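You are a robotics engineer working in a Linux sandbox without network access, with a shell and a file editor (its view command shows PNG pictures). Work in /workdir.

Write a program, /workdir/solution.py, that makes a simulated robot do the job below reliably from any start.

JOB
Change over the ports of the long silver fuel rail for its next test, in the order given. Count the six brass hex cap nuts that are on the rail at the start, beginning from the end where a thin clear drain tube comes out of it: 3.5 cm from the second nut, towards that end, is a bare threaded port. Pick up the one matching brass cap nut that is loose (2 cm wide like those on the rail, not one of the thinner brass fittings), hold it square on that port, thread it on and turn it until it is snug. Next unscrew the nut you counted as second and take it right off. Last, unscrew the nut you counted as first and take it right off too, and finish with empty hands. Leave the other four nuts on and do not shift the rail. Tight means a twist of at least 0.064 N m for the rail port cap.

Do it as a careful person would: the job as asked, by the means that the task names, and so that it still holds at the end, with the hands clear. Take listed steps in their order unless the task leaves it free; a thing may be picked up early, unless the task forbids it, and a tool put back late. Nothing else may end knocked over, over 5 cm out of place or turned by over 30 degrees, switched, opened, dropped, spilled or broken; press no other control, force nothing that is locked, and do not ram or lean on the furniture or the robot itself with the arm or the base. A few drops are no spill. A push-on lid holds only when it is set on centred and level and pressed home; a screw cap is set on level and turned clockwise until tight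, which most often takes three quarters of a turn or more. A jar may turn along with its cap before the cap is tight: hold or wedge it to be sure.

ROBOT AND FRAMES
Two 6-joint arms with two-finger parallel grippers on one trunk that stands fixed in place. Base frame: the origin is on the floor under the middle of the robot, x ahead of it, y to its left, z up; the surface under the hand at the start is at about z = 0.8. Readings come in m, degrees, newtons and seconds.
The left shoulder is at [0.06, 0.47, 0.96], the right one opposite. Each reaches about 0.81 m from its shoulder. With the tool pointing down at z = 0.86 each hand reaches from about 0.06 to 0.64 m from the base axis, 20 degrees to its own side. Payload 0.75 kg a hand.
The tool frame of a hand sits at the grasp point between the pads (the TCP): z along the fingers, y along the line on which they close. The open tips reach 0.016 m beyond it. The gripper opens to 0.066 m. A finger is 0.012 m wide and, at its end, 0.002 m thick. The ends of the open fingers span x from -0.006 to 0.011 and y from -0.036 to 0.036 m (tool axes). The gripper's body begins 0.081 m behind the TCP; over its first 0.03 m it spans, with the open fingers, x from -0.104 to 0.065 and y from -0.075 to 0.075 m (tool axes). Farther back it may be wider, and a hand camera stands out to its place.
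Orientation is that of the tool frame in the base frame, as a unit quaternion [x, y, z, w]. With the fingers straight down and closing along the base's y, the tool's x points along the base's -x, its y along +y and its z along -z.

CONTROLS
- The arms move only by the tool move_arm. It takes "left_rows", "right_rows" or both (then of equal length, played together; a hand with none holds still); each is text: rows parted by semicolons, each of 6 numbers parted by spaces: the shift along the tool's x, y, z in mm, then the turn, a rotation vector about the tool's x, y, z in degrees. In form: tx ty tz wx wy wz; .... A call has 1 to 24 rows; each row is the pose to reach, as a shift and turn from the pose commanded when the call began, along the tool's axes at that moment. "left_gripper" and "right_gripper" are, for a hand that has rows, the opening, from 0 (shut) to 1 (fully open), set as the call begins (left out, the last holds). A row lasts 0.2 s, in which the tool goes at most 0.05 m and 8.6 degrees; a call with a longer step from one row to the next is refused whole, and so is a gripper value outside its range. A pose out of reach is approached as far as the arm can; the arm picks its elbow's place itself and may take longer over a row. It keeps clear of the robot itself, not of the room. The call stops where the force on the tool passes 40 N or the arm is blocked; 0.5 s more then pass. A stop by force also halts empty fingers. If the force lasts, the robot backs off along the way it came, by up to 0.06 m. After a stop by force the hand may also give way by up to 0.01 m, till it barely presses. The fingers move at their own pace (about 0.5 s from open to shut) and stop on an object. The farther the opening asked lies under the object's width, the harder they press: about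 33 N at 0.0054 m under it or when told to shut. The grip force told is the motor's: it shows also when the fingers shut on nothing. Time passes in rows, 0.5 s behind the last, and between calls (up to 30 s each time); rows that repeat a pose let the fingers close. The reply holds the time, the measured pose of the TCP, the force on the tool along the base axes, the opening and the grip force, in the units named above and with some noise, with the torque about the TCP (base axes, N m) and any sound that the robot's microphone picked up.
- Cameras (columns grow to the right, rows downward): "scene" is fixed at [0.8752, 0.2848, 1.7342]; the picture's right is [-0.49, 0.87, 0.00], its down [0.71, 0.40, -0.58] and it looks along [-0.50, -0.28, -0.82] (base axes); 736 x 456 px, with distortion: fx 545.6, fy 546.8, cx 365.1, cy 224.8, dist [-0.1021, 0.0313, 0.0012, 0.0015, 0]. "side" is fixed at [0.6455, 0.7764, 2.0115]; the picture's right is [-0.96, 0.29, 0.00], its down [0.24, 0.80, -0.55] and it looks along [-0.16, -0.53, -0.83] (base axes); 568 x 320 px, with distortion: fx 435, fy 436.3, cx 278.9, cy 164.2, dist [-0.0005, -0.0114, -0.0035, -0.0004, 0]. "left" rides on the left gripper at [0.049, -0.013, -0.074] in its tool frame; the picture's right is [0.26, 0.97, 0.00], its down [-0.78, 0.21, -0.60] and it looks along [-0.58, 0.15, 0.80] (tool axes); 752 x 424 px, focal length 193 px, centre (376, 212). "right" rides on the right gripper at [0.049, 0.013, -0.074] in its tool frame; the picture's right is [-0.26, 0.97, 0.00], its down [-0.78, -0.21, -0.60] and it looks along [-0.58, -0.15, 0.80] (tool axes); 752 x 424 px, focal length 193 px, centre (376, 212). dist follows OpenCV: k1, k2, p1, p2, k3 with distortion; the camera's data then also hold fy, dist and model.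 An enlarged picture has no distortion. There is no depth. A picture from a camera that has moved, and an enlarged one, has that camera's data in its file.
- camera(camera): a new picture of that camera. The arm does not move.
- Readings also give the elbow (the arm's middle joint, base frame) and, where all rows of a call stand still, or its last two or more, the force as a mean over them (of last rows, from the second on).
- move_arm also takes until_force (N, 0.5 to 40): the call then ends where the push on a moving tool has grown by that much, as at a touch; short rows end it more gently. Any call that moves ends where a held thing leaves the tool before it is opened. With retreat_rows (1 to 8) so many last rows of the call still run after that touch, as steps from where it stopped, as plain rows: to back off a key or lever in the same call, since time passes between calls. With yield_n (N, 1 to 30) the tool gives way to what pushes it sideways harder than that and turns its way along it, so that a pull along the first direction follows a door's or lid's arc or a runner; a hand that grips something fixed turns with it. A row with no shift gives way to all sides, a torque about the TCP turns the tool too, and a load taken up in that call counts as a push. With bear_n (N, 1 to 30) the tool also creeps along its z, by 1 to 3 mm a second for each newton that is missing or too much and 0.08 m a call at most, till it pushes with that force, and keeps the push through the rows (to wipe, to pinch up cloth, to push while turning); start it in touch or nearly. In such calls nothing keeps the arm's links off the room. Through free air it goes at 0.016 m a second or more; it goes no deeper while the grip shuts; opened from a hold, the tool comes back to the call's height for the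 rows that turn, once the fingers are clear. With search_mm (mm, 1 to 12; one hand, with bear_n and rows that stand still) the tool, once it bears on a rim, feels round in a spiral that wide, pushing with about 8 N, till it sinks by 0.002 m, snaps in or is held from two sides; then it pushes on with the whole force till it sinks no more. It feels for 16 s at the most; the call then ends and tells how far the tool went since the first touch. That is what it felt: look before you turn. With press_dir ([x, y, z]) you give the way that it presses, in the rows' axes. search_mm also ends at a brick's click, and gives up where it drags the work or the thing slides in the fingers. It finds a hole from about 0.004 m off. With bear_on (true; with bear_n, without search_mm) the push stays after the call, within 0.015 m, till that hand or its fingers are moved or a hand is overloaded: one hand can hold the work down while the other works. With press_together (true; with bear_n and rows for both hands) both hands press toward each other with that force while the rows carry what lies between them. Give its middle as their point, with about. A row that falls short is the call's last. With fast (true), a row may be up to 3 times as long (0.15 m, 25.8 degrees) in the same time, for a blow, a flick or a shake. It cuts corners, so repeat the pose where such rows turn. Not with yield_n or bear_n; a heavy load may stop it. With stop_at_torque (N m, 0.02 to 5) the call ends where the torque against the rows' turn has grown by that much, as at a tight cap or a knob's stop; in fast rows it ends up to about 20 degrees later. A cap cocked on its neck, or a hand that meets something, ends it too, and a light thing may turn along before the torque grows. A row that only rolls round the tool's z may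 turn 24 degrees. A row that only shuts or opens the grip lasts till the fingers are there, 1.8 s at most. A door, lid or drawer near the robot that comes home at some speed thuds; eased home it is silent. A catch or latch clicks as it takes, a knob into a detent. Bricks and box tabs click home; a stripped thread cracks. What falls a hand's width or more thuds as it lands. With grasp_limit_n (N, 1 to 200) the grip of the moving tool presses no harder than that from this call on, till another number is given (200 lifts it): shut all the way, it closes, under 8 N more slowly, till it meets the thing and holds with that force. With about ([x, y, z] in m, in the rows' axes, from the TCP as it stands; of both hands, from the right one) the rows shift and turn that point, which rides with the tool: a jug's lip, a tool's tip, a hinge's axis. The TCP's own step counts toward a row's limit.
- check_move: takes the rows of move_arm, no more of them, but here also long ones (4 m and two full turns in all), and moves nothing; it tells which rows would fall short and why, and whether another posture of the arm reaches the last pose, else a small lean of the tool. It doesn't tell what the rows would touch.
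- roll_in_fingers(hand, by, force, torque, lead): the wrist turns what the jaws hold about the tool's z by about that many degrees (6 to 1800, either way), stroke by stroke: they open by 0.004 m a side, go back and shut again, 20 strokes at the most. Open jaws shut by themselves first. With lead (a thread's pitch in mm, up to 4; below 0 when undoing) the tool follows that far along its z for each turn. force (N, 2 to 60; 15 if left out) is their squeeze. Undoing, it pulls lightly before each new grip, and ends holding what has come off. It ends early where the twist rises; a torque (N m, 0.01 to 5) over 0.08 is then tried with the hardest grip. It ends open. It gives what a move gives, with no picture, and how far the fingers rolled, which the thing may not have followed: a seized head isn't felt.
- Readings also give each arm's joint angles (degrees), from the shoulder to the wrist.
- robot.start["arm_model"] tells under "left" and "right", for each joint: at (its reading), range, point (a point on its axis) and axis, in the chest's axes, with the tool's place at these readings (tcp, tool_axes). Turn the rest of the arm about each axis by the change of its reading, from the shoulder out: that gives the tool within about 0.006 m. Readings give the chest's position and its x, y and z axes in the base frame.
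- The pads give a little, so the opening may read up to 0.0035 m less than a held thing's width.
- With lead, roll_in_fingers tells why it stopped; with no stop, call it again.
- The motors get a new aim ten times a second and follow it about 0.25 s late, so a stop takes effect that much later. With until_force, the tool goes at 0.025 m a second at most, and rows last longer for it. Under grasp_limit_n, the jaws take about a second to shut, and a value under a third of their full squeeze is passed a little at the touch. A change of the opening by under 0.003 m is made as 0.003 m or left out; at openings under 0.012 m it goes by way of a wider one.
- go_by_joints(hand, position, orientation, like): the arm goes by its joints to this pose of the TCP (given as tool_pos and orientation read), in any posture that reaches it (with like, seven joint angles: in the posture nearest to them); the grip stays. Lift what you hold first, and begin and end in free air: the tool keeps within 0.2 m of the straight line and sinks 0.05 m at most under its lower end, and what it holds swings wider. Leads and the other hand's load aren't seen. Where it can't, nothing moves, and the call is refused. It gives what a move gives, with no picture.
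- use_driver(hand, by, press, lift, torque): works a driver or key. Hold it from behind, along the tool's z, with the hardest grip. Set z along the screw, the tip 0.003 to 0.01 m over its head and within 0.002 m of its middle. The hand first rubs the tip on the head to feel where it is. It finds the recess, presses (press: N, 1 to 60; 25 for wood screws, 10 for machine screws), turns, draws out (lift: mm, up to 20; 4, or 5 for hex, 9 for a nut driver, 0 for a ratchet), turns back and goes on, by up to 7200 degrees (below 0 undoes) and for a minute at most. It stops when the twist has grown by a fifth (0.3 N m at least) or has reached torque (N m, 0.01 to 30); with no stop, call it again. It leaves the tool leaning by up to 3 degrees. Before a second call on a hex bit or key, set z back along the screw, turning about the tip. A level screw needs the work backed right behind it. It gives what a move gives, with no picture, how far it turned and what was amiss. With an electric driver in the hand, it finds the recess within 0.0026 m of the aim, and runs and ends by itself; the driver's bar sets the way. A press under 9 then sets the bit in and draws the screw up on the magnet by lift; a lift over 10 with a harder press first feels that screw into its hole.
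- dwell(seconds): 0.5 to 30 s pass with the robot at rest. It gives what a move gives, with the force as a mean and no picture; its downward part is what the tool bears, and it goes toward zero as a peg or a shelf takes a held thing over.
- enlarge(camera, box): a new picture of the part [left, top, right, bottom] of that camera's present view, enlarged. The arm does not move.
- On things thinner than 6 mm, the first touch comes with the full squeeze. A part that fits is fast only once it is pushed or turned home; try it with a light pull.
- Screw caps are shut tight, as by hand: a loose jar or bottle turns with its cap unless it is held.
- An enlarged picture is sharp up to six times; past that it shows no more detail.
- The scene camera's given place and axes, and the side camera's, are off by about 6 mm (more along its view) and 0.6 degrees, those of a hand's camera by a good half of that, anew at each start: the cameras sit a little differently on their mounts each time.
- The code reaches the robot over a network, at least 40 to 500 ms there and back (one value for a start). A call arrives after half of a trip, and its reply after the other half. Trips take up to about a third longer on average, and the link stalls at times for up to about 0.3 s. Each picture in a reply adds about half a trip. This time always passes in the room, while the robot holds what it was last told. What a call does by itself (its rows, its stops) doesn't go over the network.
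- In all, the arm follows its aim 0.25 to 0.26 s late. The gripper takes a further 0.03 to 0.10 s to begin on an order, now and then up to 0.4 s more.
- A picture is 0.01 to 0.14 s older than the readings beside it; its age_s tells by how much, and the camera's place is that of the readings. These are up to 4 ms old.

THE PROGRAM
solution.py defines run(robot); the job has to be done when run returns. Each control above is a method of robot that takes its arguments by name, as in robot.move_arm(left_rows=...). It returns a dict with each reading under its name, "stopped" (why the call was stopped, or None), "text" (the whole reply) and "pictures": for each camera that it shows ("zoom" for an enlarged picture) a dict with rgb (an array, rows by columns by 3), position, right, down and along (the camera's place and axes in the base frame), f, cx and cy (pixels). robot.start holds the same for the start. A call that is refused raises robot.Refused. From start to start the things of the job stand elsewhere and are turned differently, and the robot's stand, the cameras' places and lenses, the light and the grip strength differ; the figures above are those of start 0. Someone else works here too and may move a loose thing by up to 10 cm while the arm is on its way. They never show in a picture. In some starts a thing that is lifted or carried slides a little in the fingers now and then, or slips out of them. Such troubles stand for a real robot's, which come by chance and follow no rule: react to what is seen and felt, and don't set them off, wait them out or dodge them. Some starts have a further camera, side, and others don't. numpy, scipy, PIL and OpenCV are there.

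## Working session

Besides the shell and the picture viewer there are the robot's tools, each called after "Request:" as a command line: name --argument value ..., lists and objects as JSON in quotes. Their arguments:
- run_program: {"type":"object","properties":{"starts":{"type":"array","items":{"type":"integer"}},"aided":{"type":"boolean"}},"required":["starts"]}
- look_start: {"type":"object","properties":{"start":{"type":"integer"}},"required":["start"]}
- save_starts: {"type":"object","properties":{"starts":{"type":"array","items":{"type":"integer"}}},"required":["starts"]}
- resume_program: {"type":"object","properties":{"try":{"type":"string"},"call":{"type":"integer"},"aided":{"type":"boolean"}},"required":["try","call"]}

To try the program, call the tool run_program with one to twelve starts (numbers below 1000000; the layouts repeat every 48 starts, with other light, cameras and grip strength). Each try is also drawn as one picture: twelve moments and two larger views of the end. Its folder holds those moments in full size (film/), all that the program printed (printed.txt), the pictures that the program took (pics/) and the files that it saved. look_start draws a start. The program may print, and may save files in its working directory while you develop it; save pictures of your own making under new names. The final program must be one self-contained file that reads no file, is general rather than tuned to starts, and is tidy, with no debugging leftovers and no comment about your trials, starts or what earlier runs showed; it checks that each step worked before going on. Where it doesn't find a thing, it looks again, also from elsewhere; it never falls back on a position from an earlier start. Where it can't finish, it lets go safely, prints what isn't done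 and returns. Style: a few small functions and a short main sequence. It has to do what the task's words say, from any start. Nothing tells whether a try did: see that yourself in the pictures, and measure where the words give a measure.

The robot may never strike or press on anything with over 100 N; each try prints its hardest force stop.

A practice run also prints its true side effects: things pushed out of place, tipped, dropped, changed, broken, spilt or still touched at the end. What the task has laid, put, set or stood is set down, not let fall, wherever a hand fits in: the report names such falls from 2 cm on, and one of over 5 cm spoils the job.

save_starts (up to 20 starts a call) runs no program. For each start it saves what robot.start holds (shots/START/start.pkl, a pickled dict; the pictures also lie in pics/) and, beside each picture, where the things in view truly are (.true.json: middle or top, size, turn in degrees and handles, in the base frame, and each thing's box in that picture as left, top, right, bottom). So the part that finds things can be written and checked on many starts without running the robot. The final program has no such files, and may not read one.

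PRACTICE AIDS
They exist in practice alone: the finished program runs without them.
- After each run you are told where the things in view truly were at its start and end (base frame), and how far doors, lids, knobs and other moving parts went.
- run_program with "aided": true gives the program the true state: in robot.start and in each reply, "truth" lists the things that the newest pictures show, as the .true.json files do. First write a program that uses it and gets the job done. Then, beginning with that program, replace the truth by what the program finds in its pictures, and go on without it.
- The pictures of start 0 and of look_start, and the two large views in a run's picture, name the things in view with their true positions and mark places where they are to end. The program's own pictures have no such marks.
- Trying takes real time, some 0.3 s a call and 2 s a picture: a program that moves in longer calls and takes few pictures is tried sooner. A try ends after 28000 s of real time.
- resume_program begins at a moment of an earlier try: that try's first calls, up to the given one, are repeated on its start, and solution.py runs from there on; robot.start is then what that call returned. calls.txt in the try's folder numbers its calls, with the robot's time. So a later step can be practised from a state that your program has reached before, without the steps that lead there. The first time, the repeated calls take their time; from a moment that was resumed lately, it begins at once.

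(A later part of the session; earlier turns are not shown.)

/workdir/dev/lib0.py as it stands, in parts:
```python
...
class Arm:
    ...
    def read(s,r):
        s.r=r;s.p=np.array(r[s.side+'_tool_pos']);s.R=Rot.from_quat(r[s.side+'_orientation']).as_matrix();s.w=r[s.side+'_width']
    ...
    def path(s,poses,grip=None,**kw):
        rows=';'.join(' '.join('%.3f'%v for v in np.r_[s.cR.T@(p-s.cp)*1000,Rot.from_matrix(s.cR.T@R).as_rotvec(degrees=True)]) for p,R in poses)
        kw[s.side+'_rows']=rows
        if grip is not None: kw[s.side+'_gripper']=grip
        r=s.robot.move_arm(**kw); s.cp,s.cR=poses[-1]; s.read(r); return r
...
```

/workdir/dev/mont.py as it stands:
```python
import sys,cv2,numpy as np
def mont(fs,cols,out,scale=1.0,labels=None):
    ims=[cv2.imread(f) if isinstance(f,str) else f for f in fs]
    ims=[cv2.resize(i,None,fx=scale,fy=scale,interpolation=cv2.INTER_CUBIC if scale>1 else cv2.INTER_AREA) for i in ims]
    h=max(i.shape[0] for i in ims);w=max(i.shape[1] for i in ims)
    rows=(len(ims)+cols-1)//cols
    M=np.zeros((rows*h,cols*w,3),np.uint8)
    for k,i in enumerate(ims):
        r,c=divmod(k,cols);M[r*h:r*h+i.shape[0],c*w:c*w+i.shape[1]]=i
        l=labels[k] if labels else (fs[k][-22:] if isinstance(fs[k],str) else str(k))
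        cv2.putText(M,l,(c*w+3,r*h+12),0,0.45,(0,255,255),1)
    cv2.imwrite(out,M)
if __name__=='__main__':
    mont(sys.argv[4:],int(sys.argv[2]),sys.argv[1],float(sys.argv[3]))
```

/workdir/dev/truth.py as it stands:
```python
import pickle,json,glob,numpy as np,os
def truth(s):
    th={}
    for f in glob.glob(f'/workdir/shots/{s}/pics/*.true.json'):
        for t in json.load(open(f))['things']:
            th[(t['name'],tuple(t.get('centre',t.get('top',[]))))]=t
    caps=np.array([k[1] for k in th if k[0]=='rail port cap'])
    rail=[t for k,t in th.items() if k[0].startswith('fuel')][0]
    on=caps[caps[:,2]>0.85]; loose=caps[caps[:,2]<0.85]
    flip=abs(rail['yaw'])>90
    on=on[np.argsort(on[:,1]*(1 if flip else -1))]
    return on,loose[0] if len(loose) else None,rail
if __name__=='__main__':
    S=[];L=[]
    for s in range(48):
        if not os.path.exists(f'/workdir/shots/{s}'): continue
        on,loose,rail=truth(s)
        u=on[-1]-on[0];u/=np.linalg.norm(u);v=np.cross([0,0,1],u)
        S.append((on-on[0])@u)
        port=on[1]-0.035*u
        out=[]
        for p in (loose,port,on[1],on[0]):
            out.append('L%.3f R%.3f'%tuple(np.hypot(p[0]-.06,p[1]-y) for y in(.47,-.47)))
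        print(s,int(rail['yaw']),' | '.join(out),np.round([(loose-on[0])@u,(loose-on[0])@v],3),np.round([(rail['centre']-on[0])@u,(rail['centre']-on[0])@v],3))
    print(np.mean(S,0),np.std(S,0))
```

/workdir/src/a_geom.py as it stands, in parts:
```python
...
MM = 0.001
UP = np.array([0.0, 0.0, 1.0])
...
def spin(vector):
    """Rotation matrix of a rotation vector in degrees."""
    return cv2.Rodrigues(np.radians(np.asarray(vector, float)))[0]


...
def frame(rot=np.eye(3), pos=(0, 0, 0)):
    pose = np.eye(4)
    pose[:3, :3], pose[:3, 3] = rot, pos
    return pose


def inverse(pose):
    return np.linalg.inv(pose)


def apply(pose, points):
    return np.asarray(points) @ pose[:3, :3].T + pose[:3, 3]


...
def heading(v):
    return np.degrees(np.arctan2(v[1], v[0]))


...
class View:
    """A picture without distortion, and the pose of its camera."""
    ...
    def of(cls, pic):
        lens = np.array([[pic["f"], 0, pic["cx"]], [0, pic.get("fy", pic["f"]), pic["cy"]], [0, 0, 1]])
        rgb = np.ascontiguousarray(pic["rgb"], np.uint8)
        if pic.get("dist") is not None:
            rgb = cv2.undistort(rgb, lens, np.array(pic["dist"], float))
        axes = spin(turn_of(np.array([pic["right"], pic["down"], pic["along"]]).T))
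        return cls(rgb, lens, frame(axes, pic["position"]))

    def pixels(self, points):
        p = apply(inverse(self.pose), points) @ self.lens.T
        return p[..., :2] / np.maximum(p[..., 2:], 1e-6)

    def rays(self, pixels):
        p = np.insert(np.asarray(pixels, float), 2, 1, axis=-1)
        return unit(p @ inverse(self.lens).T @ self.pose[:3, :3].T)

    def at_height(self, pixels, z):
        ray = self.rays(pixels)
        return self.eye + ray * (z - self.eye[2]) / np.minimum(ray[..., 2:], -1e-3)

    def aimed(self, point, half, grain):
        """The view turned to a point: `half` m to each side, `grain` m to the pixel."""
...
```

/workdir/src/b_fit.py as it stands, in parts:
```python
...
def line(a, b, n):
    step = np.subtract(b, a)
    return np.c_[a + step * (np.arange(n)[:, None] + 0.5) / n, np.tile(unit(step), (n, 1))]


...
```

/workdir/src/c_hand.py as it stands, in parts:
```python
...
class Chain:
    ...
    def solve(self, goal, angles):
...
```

```bash
cd /workdir && for s in 5 8 12; do echo $s; grep -E "^(jump|go|arc|\[)" runs/008_start$s/printed.txt | grep -v "^jump" | cut -c1-130; done
```

```text
5
[-0.31, -1.51, 0.11, -0.13, -0.2, -0.53]
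[-0.38, -1.62, 0.24, -0.01, -0.11, -0.38]
go t 8.2 err [-3.  -1.4 -8.3] 1.1 lead [0.31, -0.22, -1.1, -0.18, 0.29, -0.08] q [47. 30. 67. -0. 84. -0.] 
go t 9.3 err [ -0.2   1.2 -12.2] 1.5 lead [0.05, -2.69, 0.35, 0.14, -0.24, 0.25] q [47. 23. 80. -0. 79. -0.] 
go t 11.2 err [-0.5  0.2 -3.4] 0.7 lead [-0.15, -1.73, 1.2, 0.13, -1.22, -0.15] q [ 47.  57.  18.   0. 106.   0.] 
go t 12.2 err [ 0.8 -0.1 -7. ] 0.3 lead [-0.22, -2.99, 0.4, 0.01, -0.22, -0.43] q [47. 41. 48. -0. 91.  0.] 
go t 13.1 err [-3.2  0.6  3.7] 0.6 lead [-0.27, -0.17, -1.72, 0.17, 0.85, -0.18] q [47. 41. 48.  0. 91. -0.] 
go t 14.8 err [ 0.8 -0.2 -0.7] 0.3 lead [-0.08, -3.51, 1.21, 0.01, -0.76, -0.02] q [47. 41. 48. -0. 92. -0.] 
go t 16.5 err [ 2.1 -0.5  3.1] 1.0 lead [-0.06, -1.36, -1.12, -0.15, 0.11, 0.04] q [47. 40. 48. -0. 91.  0.] 
go t 18.3 err [-4.1  0.7 -3.4] 1.0 lead [-0.09, -0.79, 0.1, 0.06, -0.29, -0.2] q [47. 40. 50.  0. 91. -0.] 
arc -30 0 t 23.3 err [-3.2  0.8 -8.9] 0.8 lead [-0.31, -2.9, -0.31, 0.74, 0.06, -0.67] q [47. 43. 57. -1. 34.  1.] 
arc 0 30 t 25.0 err [-1.  -0.8 -0.2] 0.1 lead [-0.25, 0.04, -1.65, 0.61, 0.47, -0.31] q [ 39.  50.  43.  34.  52. -50.] 
arc 30 -30 t 27.7 err [ 1.  -1.2 -0.5] 0.6 lead [0.2, -0.21, -1.49, -0.3, 0.62, 0.08] q [ 54.  50.  42. -35.  53.  50.] 
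arc -30 0 t 29.5 err [ 0.7 -0.6  0.8] 0.4 lead [-0.08, -2.96, -0.14, -0.12, 0.13, 0.2] q [47. 43. 56.  1. 35. -1.] 
arc 0 30 t 31.2 err [-0.4  0.3 -0.4] 0.7 lead [-0.26, -0.29, -1.13, 0.83, 0.25, -0.39] q [ 40.  50.  41.  33.  53. -49.] 
arc 30 -30 t 33.9 err [-1.5  0.6 -0.4] 0.2 lead [0.17, 0.26, -2.24, -0.18, 0.75, -0.14] q [ 54.  50.  43. -34.  52.  50.] 
[[-0.26, -2.96, -2.24, -0.18, 0.13, -0.39], [0.17, 0.26, -0.14, 0.83, 0.75, -0.14]]
['stopped', 'text', '4.24 times; it has an f, cx and cy of its own', 'truth', 'pictures']
8
[-0.23, -1.64, 0.03, -0.01, -0.1, -0.34]
[-0.16, -1.59, 0.2, -0.12, -0.34, -0.15]
go t 8.0 err [-2.5 -0.3 -7.4] 1.0 lead [0.08, -0.2, -0.95, -0.1, 0.28, -0.36] q [30. 30. 67. -0. 84. -0.] 
go t 9.2 err [ -0.4  -0.4 -12.6] 1.6 lead [-0.18, -2.7, 0.29, 0.15, -0.22, -0.09] q [30. 23. 80.  0. 79. -0.] 
go t 11.2 err [-0.6  0.5 -0.4] 0.4 lead [-0.03, -0.07, -1.3, -0.43, 0.33, 0.19] q [ 30.  55.  20.   0. 105.   0.] 
go t 12.4 err [-1.3  1.9 -4.1] 0.4 lead [0.28, -2.64, -0.59, -0.4, 0.25, -0.1] q [30. 41. 48. -0. 92. -0.] 
go t 13.4 err [-0.4 -0.4 -0.9] 0.2 lead [0.21, 0.32, -2.17, -0.2, 1.04, 0.3] q [30. 42. 46. -0. 92. -0.] 
go t 15.4 err [-1.  -0.2  0.1] 0.2 lead [-0.19, -2.41, -0.99, 0.02, 0.33, -0.41] q [30. 40. 49.  0. 91. -0.] 
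go t 17.4 err [1.  0.4 1.1] 0.2 lead [0.1, -0.13, -0.66, -0.26, 0.49, 0.38] q [30. 41. 48. -0. 92. -0.] 
go t 19.6 err [ 0.2 -0.5  3.5] 0.1 lead [-0.11, -1.34, 0.29, 0.09, -0.57, -0.45] q [30. 41. 48.  0. 92.  0.] 
arc -30 0 t 25.2 err [3.7 0.4 2.2] 0.7 lead [0.22, -3.2, 0.13, -0.85, -0.46, 0.86] q [30. 43. 55.  1. 35. -1.] 
arc 0 30 t 27.2 err [-0.2  1.  -1.1] 0.5 lead [0.2, -0.09, -1.42, -0.16, 0.6, -0.11] q [ 37.  50.  42. -35.  53.  50.] 
arc 30 -30 t 30.0 err [ 0.3 -0.2  1.2] 0.7 lead [-0.2, -0.01, -1.59, 0.37, 0.76, 0.07] q [ 22.  50.  42.  35.  53. -51.] 
arc -30 0 t 31.8 err [-1.3 -0.3  0.2] 0.3 lead [0.27, -2.82, -0.54, -0.75, -0.11, 0.47] q [30. 42. 56.  1. 34. -0.] 
arc 0 30 t 33.6 err [0.7 0.3 0.5] 0.4 lead [0.19, -0.44, -0.74, -0.45, 0.18, 0.47] q [ 37.  51.  41. -34.  53.  50.] 
arc 30 -30 t 36.5 err [0.1 0.9 0.5] 0.4 lead [-0.14, -0.4, -0.73, 0.42, 0.22, -0.28] q [ 22.  50.  42.  34.  53. -49.] 
[[-0.14, -2.82, -0.73, -0.45, -0.11, -0.28], [0.19, -0.4, -0.54, 0.42, 0.22, 0.47]]
['stopped', 'text', '4.24 times; it has an f, cx and cy of its own', 'truth', 'pictures']
12
[-0.29, -1.4, 0.04, 0.22, -0.13, -0.19]
[-0.37, -1.56, 0.01, 0.1, -0.05, -0.6]
go t 8.7 err [-2.3  0.7 -6. ] 1.0 lead [0.01, -0.16, -0.76, -0.06, 0.1, -0.36] q [43. 30. 66. -0. 84. -0.] 
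go t 10.0 err [ -0.5   1.1 -10.8] 1.7 lead [-0.26, -2.72, 0.67, 0.14, -0.75, -0.13] q [43. 23. 79.  0. 79.  0.] 
go t 12.1 err [-0.1 -1.9 -2.4] 0.2 lead [-0.06, 0.17, -1.88, -0.24, 0.79, 0.02] q [ 43.  55.  21.   0. 104.  -0.] 
go t 13.4 err [ 0.6 -3.5 -4.5] 0.6 lead [0.31, -3.37, 0.99, -0.05, -0.86, 0.28] q [42. 41. 47. -0. 92. -0.] 
go t 14.5 err [ 2.3 -0.   2.4] 0.4 lead [0.35, -0.16, -0.82, 0.11, 0.0, 0.22] q [43. 42. 45.  0. 93. -0.] 
go t 16.7 err [ 0.5  0.1 -0.9] 0.1 lead [0.11, -3.52, 1.08, -0.26, -0.81, 0.32] q [43. 41. 48. -0. 91.  0.] 
go t 19.1 err [2.7 0.  2. ] 0.4 lead [0.02, -0.59, -0.12, 0.07, -0.11, 0.02] q [43. 41. 46. -0. 93. -0.] 
go t 21.3 err [-0.1 -1.1  0.3] 0.4 lead [0.15, -3.27, 0.69, -0.22, -0.43, 0.39] q [43. 40. 49.  0. 90.  0.] 
arc -30 0 t 27.0 err [-2.9 -0.3 -4.7] 0.8 lead [-0.2, -3.16, 0.14, 0.69, -0.3, -0.62] q [43. 42. 57. -0. 35.  0.] 
arc 0 30 t 29.2 err [-1.4  1.1 -0.3] 0.6 lead [-0.21, -0.03, -1.44, 0.52, 0.5, -0.08] q [ 35.  50.  42.  34.  53. -50.] 
arc 30 -30 t 32.1 err [0.8 0.  0.1] 0.6 lead [0.07, -0.32, -1.02, -0.39, 0.33, 0.45] q [ 50.  50.  41. -34.  53.  49.] 
arc -30 0 t 34.0 err [-0.  -0.4  0.2] 0.6 lead [-0.29, -3.06, -0.11, 1.18, 0.01, -1.1] q [43. 43. 56. -1. 34.  1.] 
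arc 0 30 t 36.1 err [0.1 0.8 1.8] 0.9 lead [-0.11, -0.57, -0.4, 0.29, -0.32, -0.3] q [ 35.  50.  41.  35.  53. -50.] 
arc 30 -30 t 39.1 err [-0.9 -0.2 -0.1] 0.6 lead [0.22, 0.29, -2.12, -0.42, 1.02, -0.06] q [ 50.  49.  44. -34.  52.  50.] 
[[-0.11, -3.06, -2.12, -0.42, 0.01, -0.3], [0.22, 0.29, -0.11, 0.29, 1.02, -0.06]]
['stopped', 'text', '4.24 times; it has an f, cx and cy of its own', 'truth', 'pictures']
```

```bash
cd /workdir && cat > dev/crops.py <<'EOF'
import sys,pickle;sys.path.insert(0,'dev')
exec(open('src/a_geom.py').read())
from truth import truth
rows=[]
for s in range(36):
    st=pickle.load(open(f'shots/{s}/start.pkl','rb'));on,loose,rail=truth(s)
    r=[]
    for cam in('scene','side','left'):
        v=View.of(st['pictures'][cam])
        for p in (on[0],on[1],on[5],loose):
            c=v.pixels(p);r.append(cv2.resize(cv2.getRectSubPix(v.rgb,(24,24),tuple(np.clip(c,-50,900).astype(float))),(56,56),interpolation=cv2.INTER_NEAREST))
    rows.append(np.hstack(r))
    print(s,[ (np.round(st['pictures'][c]['position'],2).tolist()) for c in('scene','side')]) if s%4==0 else 0
cv2.imwrite('dev/m.png',np.hstack([np.vstack(rows[:18]),np.vstack(rows[18:])])[...,::-1])
EOF
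python3 dev/crops.py; python3 dev/mont.py dev/m2.png 3 0.7 shots/{1,5,8,16,19,26}/pics/000_scene.png shots/{1,5,16}/pics/000_right.png
```

```text
0 [[0.88, 0.28, 1.73], [0.65, 0.78, 2.01]]
4 [[0.91, -0.4, 1.58], [1.06, 0.41, 2.03]]
8 [[1.1, -0.0, 1.49], [0.64, -0.73, 1.49]]
12 [[0.96, -0.36, 1.57], [0.91, 0.4, 1.68]]
16 [[0.98, -0.24, 1.65], [1.01, 0.4, 1.89]]
20 [[0.86, -0.04, 1.75], [-0.04, 0.47, 1.75]]
24 [[0.92, -0.46, 1.52], [0.4, -0.8, 1.94]]
28 [[1.36, 0.29, 1.68], [0.62, 0.48, 1.69]]
32 [[0.74, -0.35, 1.7], [0.97, 0.28, 1.7]]
```

View /workdir/dev/m.png

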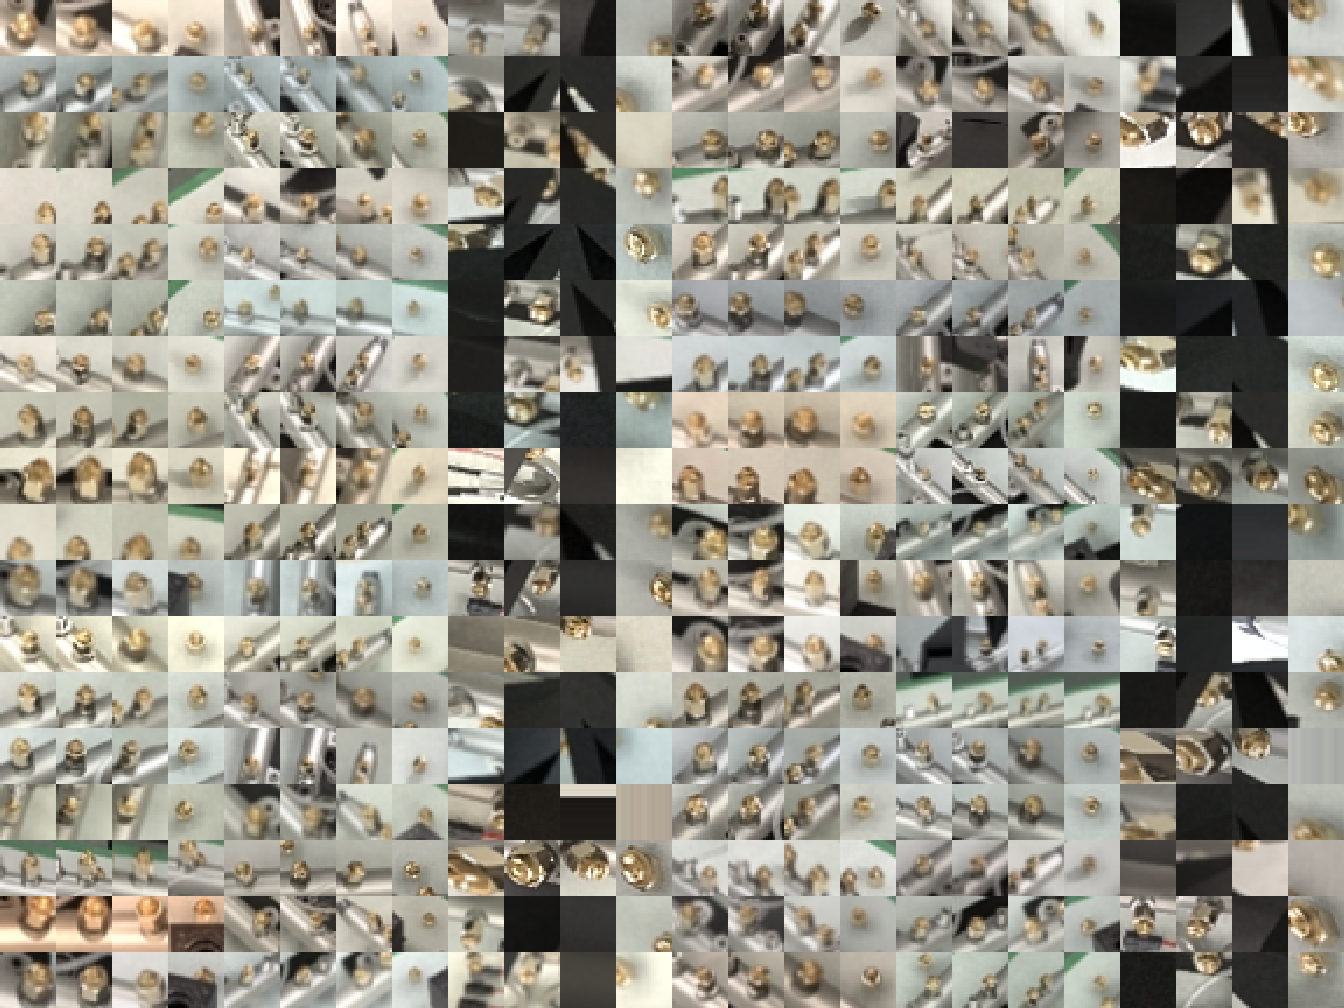

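View /workdir/dev/m2.png

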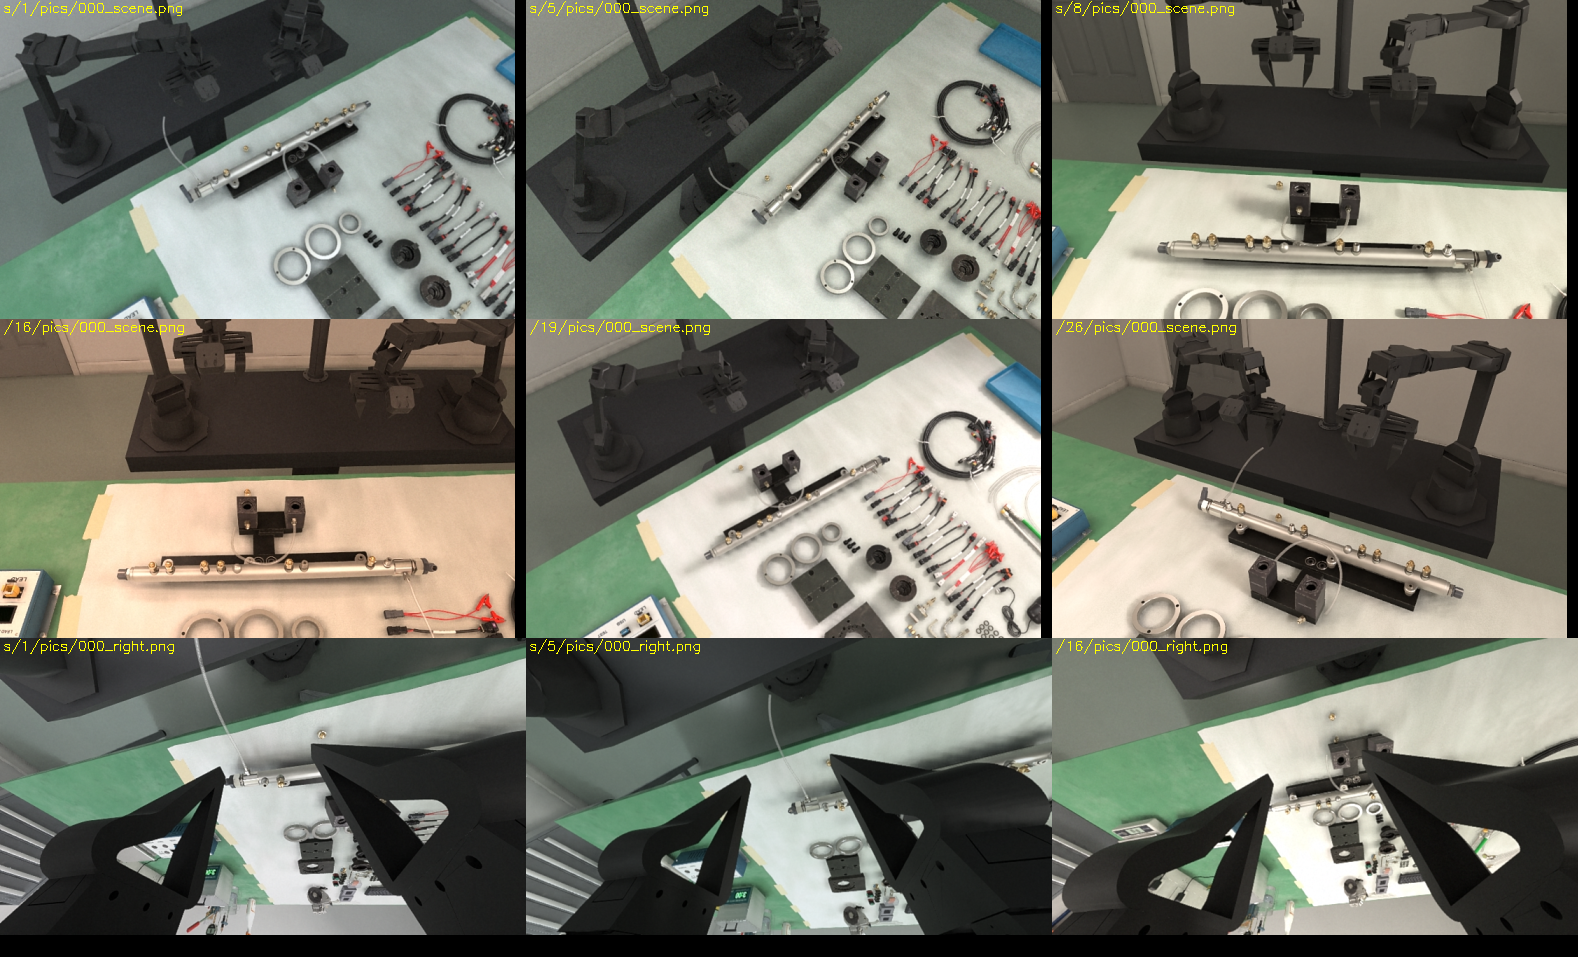

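```bash
cd /workdir && cat > dev/t2.py <<'EOF'
import sys,pickle,time;sys.path.insert(0,'dev')
exec(open('src/a_geom.py').read())
from truth import truth
np.set_printoptions(precision=2,suppress=True,linewidth=170)
SPACING = np.array([0, 181.7, 330.2, 366.3, 443.3, 479.5]) * MM

def brass_spots(view):
    """Pixels of small patches that are yellower than their surroundings, the clearest first."""
    light = np.log(view.rgb + np.float32(25))
    tint = np.clip(128 + 100 * (light - light[..., 2:]), 0, 255)
    tint = tint - cv2.medianBlur(tint.astype(np.uint8), 31)
    tint = cv2.GaussianBlur(tint, (0, 0), 1.6)
    brass = np.minimum(tint[..., 0], 2 * tint[..., 1]) - 2 * np.maximum(tint[..., 1] - tint[..., 0], 0)
    peaks = np.argwhere((brass == cv2.dilate(brass, np.ones((7, 7)))) & (brass > 10))
    s=brass[tuple(peaks.T)]
    o=np.argsort(-s)[:60]
    return peaks[o, ::-1], s[o]

def rows(points):
    found=[]
    for a in points:
        for b in points:
            gap=np.linalg.norm(b-a)
            for first in SPACING[:2]:
                for last in SPACING[2:]:
                    if abs(gap/(last-first)-1)<0.05:
                        row=a+(b-a)*((SPACING-first)/(last-first))[:,None]
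                        miss=np.linalg.norm(row[:,None]-points,axis=2).min(1)
                        found.append((np.exp(-(miss/.008)**2).sum(),row))
    return sorted(found,key=lambda f:-f[0])
for s in range(36):
    st=pickle.load(open(f'shots/{s}/start.pkl','rb'));on,loose,rail=truth(s)
    out=''
    for cam in('scene','side'):
        v=View.of(st['pictures'][cam]);px,sc=brass_spots(v)
        P=v.at_height(px,.884);F=rows(P)
        if not F: out+=' NONE %d'%len(px);continue
        q,row=F[0];err=(row-on)[:,:2]*1000
        sec=next((f[0] for f in F if np.linalg.norm(f[1]-row,axis=1).max()>.03),0)
        L=v.at_height(px,.815)-(row-on).mean(0);d=np.linalg.norm((L-loose)[:,:2],axis=1);k=d.argmin()
        ms=sc[np.linalg.norm(row[:,None]-P,axis=2).argmin(1)].min()
        out+=' | n%2d q%.1f/%.1f min%2.0f err %3.0f loose %3.0f rank %2d sc %2.0f'%(len(px),q,sec,ms,np.linalg.norm(err,axis=1).max(),d[k]*1000,k,sc[k])
    print(s,out)
EOF
python3 dev/t2.py
```

```text
0  | n19 q6.0/3.1 min25 err   7 loose   7 rank  6 sc 31 | n25 q5.4/3.0 min18 err  13 loose   4 rank 11 sc 19
1  | n18 q5.9/3.0 min26 err   4 loose   2 rank  4 sc 30 | n10 q5.7/2.9 min16 err  15 loose   2 rank  6 sc 18
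2  | n20 q5.9/3.0 min27 err  27 loose   7 rank  3 sc 35 | n14 q6.0/3.0 min23 err   1 loose   1 rank  6 sc 25
3  | n27 q5.8/3.0 min25 err  34 loose   4 rank  8 sc 32 | n26 q5.8/3.0 min23 err  16 loose   4 rank  1 sc 33
4  | n20 q5.8/3.0 min26 err  12 loose   4 rank  3 sc 32 | n13 q5.8/3.0 min17 err   9 loose   1 rank  6 sc 20
5  | n29 q5.9/3.0 min24 err  22 loose   2 rank  6 sc 29 | n11 q5.9/3.0 min19 err   9 loose   5 rank  6 sc 19
6  | n16 q5.9/3.0 min26 err   4 loose   2 rank  6 sc 29 | n20 q5.7/2.8 min23 err   8 loose   4 rank  6 sc 25
7  | n16 q5.9/3.0 min28 err   4 loose   3 rank  2 sc 35 | n13 q5.8/2.9 min22 err  11 loose   6 rank  6 sc 24
8  | n13 q5.9/3.0 min37 err   8 loose   2 rank  6 sc 33 | n43 q5.9/3.0 min24 err   5 loose   2 rank  7 sc 23
9  | n13 q5.9/3.0 min34 err  25 loose   6 rank  5 sc 34 | n17 q5.7/3.0 min24 err   5 loose   3 rank  1 sc 30
10  | n16 q5.8/4.0 min34 err   6 loose   1 rank  8 sc 26 | n15 q4.0/3.0 min21 err   8 loose   3 rank  8 sc 21
11  | n26 q5.8/3.8 min30 err   3 loose   2 rank  8 sc 28 | n20 q5.8/2.9 min19 err  11 loose   1 rank  9 sc 21
12  | n18 q5.9/3.0 min27 err   6 loose   3 rank  1 sc 36 | n17 q5.8/2.9 min26 err   6 loose   1 rank  6 sc 30
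13  | n17 q5.8/2.9 min28 err  12 loose   3 rank  3 sc 37 | n23 q5.6/2.9 min20 err  26 loose   6 rank  5 sc 23
14  | n28 q6.0/3.0 min27 err  19 loose   4 rank  1 sc 33 | n14 q5.7/2.8 min26 err  11 loose   1 rank  7 sc 26
15  | n16 q5.5/2.9 min27 err   9 loose  33 rank  4 sc 31 | n13 q5.9/3.1 min30 err  11 loose   1 rank  3 sc 32
16  | n27 q5.7/3.0 min30 err  14 loose   6 rank  2 sc 41 | n14 q5.5/2.9 min25 err  16 loose   2 rank  7 sc 22
17  | n15 q5.6/3.0 min32 err   9 loose   2 rank  8 sc 32 | n19 q5.2/2.9 min21 err  16 loose   2 rank 10 sc 21
18  | n25 q5.9/3.0 min29 err  21 loose   2 rank  1 sc 38 | n12 q5.7/3.0 min22 err   8 loose   1 rank  5 sc 23
19  | n30 q5.9/2.9 min24 err  12 loose   3 rank  6 sc 29 | n16 q5.9/3.0 min27 err   7 loose   2 rank  6 sc 29
20  | n18 q5.9/2.9 min33 err  11 loose   1 rank  1 sc 38 | n21 q4.9/2.9 min15 err   7 loose   1 rank  6 sc 29
21  | n18 q5.8/3.0 min33 err  18 loose   2 rank  6 sc 37 | n23 q4.4/2.8 min17 err  33 loose   4 rank  2 sc 22
22  | n21 q5.9/3.0 min26 err  10 loose   1 rank  0 sc 36 | n18 q5.7/3.0 min20 err  21 loose   4 rank  8 sc 20
23  | n14 q5.9/3.0 min32 err  13 loose   2 rank  3 sc 38 | n25 q5.9/3.0 min20 err  22 loose   5 rank  9 sc 22
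24  | n17 q5.8/3.0 min25 err   7 loose   0 rank  2 sc 32 | n23 q4.7/2.4 min21 err   6 loose   2 rank  6 sc 21
25  | n16 q5.9/3.0 min33 err   6 loose   1 rank  4 sc 35 | n19 q5.9/3.0 min22 err  19 loose   1 rank  7 sc 26
26  | n16 q5.8/3.0 min34 err  11 loose   2 rank  5 sc 37 | n14 q5.6/2.9 min16 err   1 loose   4 rank 12 sc 16
27  | n16 q6.0/3.0 min36 err  12 loose   2 rank  2 sc 40 | n24 q5.3/2.9 min16 err  12 loose   4 rank 20 sc 14
28  | n17 q5.9/3.0 min29 err  11 loose   4 rank  8 sc 30 | n17 q5.9/3.0 min21 err   3 loose   4 rank  3 sc 28
29  | n14 q5.9/2.9 min30 err   9 loose   5 rank  8 sc 29 | n23 q4.3/3.5 min14 err  15 loose   4 rank 13 sc 18
30  | n24 q5.6/3.0 min28 err  11 loose   4 rank  3 sc 33 | n19 q4.7/2.9 min12 err  16 loose   5 rank  5 sc 24
31  | n19 q5.7/2.9 min28 err   4 loose   1 rank  5 sc 32 | n13 q5.9/3.0 min24 err   6 loose   3 rank  5 sc 28
32  | n27 q5.8/2.9 min28 err   8 loose   3 rank  4 sc 34 | n13 q5.9/3.0 min29 err   5 loose   4 rank  5 sc 31
33  | n16 q6.0/3.0 min22 err  25 loose   3 rank  6 sc 23 | n14 q5.7/3.0 min20 err   6 loose   2 rank  3 sc 23
34  | n14 q5.8/3.2 min25 err  14 loose   1 rank  1 sc 29 | n16 q5.8/2.9 min26 err   5 loose   4 rank  8 sc 24
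35  | n14 q5.8/3.0 min27 err   3 loose   2 rank  7 sc 28 | n24 q5.7/3.8 min20 err  13 loose   0 rank  3 sc 24
```

```bash
cd /workdir && cat > dev/boxes.py <<'EOF'
import sys,pickle,time,itertools;sys.path.insert(0,'dev')
exec(open('src/a_geom.py').read())
from truth import truth
BOX=[(172,212,-200,-160,75),(272,312,-200,-160,75),(205,280,-200,-120,30),(0,470,-75,-15,20),(-142,566,-16,16,58),(-10,490,-10,10,90),(170,330,-160,-40,64)]
ims=[]
for s in (8,10,35,11,7,0):
    st=pickle.load(open(f'shots/{s}/start.pkl','rb'));on,loose,rail=truth(s)
    R=frame(spin(heading(on[-1]-on[0])*UP),np.r_[on[0][:2],.8])
    v=View.of(st['pictures']['scene']).aimed(apply(R,[.24,-.11,.04]),.15,.0006)
    im=v.rgb[...,::-1].copy()
    for b in BOX[:3]+BOX[3:5]:
        C=np.array(list(itertools.product(b[:2],b[2:4],(0,b[4]))))
        P=v.pixels(apply(R,C*MM))
        for i in range(8):
            for j in range(i):
                if (C[i]!=C[j]).sum()==1: cv2.line(im,tuple(P[i].round().astype(int).tolist()),tuple(P[j].round().astype(int).tolist()),(0,255,0),1)
    for p in v.pixels(on): cv2.circle(im,tuple(p.round().astype(int).tolist()),2,(0,0,255),-1)
    ims.append(im)
cv2.imwrite('dev/m.png',np.vstack([np.hstack(ims[:3]),np.hstack(ims[3:])]))
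EOF
python3 dev/boxes.py
```

```text
(no output)
```

View /workdir/dev/m.png

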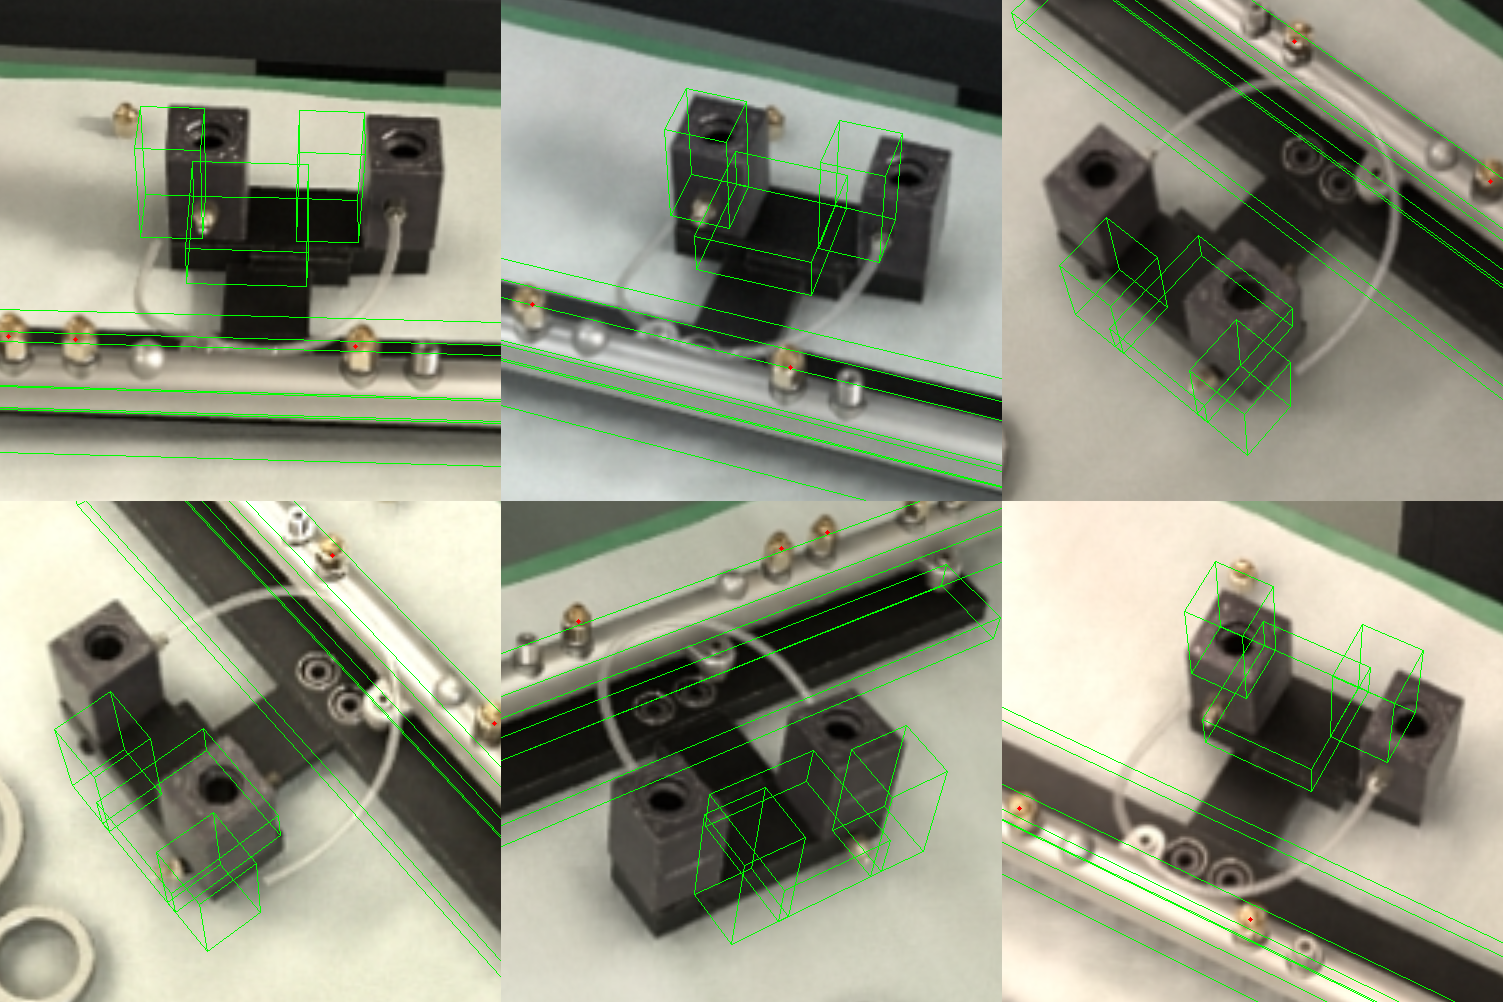

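```bash
cd /workdir && cat > dev/tri.py <<'EOF'
import sys,pickle,time,itertools;sys.path.insert(0,'dev')
exec(open('src/a_geom.py').read())
from truth import truth
obs={8:[(403,138),(208,128)],10:[(409,166),(219,117)],35:[(95,168),(241,286)],11:[(104,140),(218,284)],7:[(164,296),(342,221)]}
for k in (0,1):
    A=0;b=0
    for s in obs:
        st=pickle.load(open(f'shots/{s}/start.pkl','rb'));on,loose,rail=truth(s)
        R=frame(spin(heading(on[-1]-on[0])*UP),np.r_[on[0][:2],.8])
        v=View.of(st['pictures']['scene']).aimed(apply(R,[.24,-.11,.04]),.15,.0006)
        d=R[:3,:3].T@v.rays(obs[s][k]);e=apply(inverse(R),v.eye);M=np.eye(3)-np.outer(d,d);A=A+M;b=b+M@e
    print(np.linalg.solve(A,b)*1000)
EOF
python3 dev/tri.py
sed -i 's/^BOX=.*/BOX=[(135,183,-184,-136,84),(246,294,-184,-136,84),(183,246,-184,-70,35),(-15,445,-78,-15,22),(-142,566,-16,16,58)]/; s/apply(R,\[.24,-.11,.04\]),.15,.0006/apply(R,[.12,-.08,.04]),.275,.0011/' dev/boxes.py && python3 dev/boxes.py
```

```text
[ 153.07079288 -149.21085936   95.6040619 ]
[ 268.97975508 -152.64141635   98.48927543]
```

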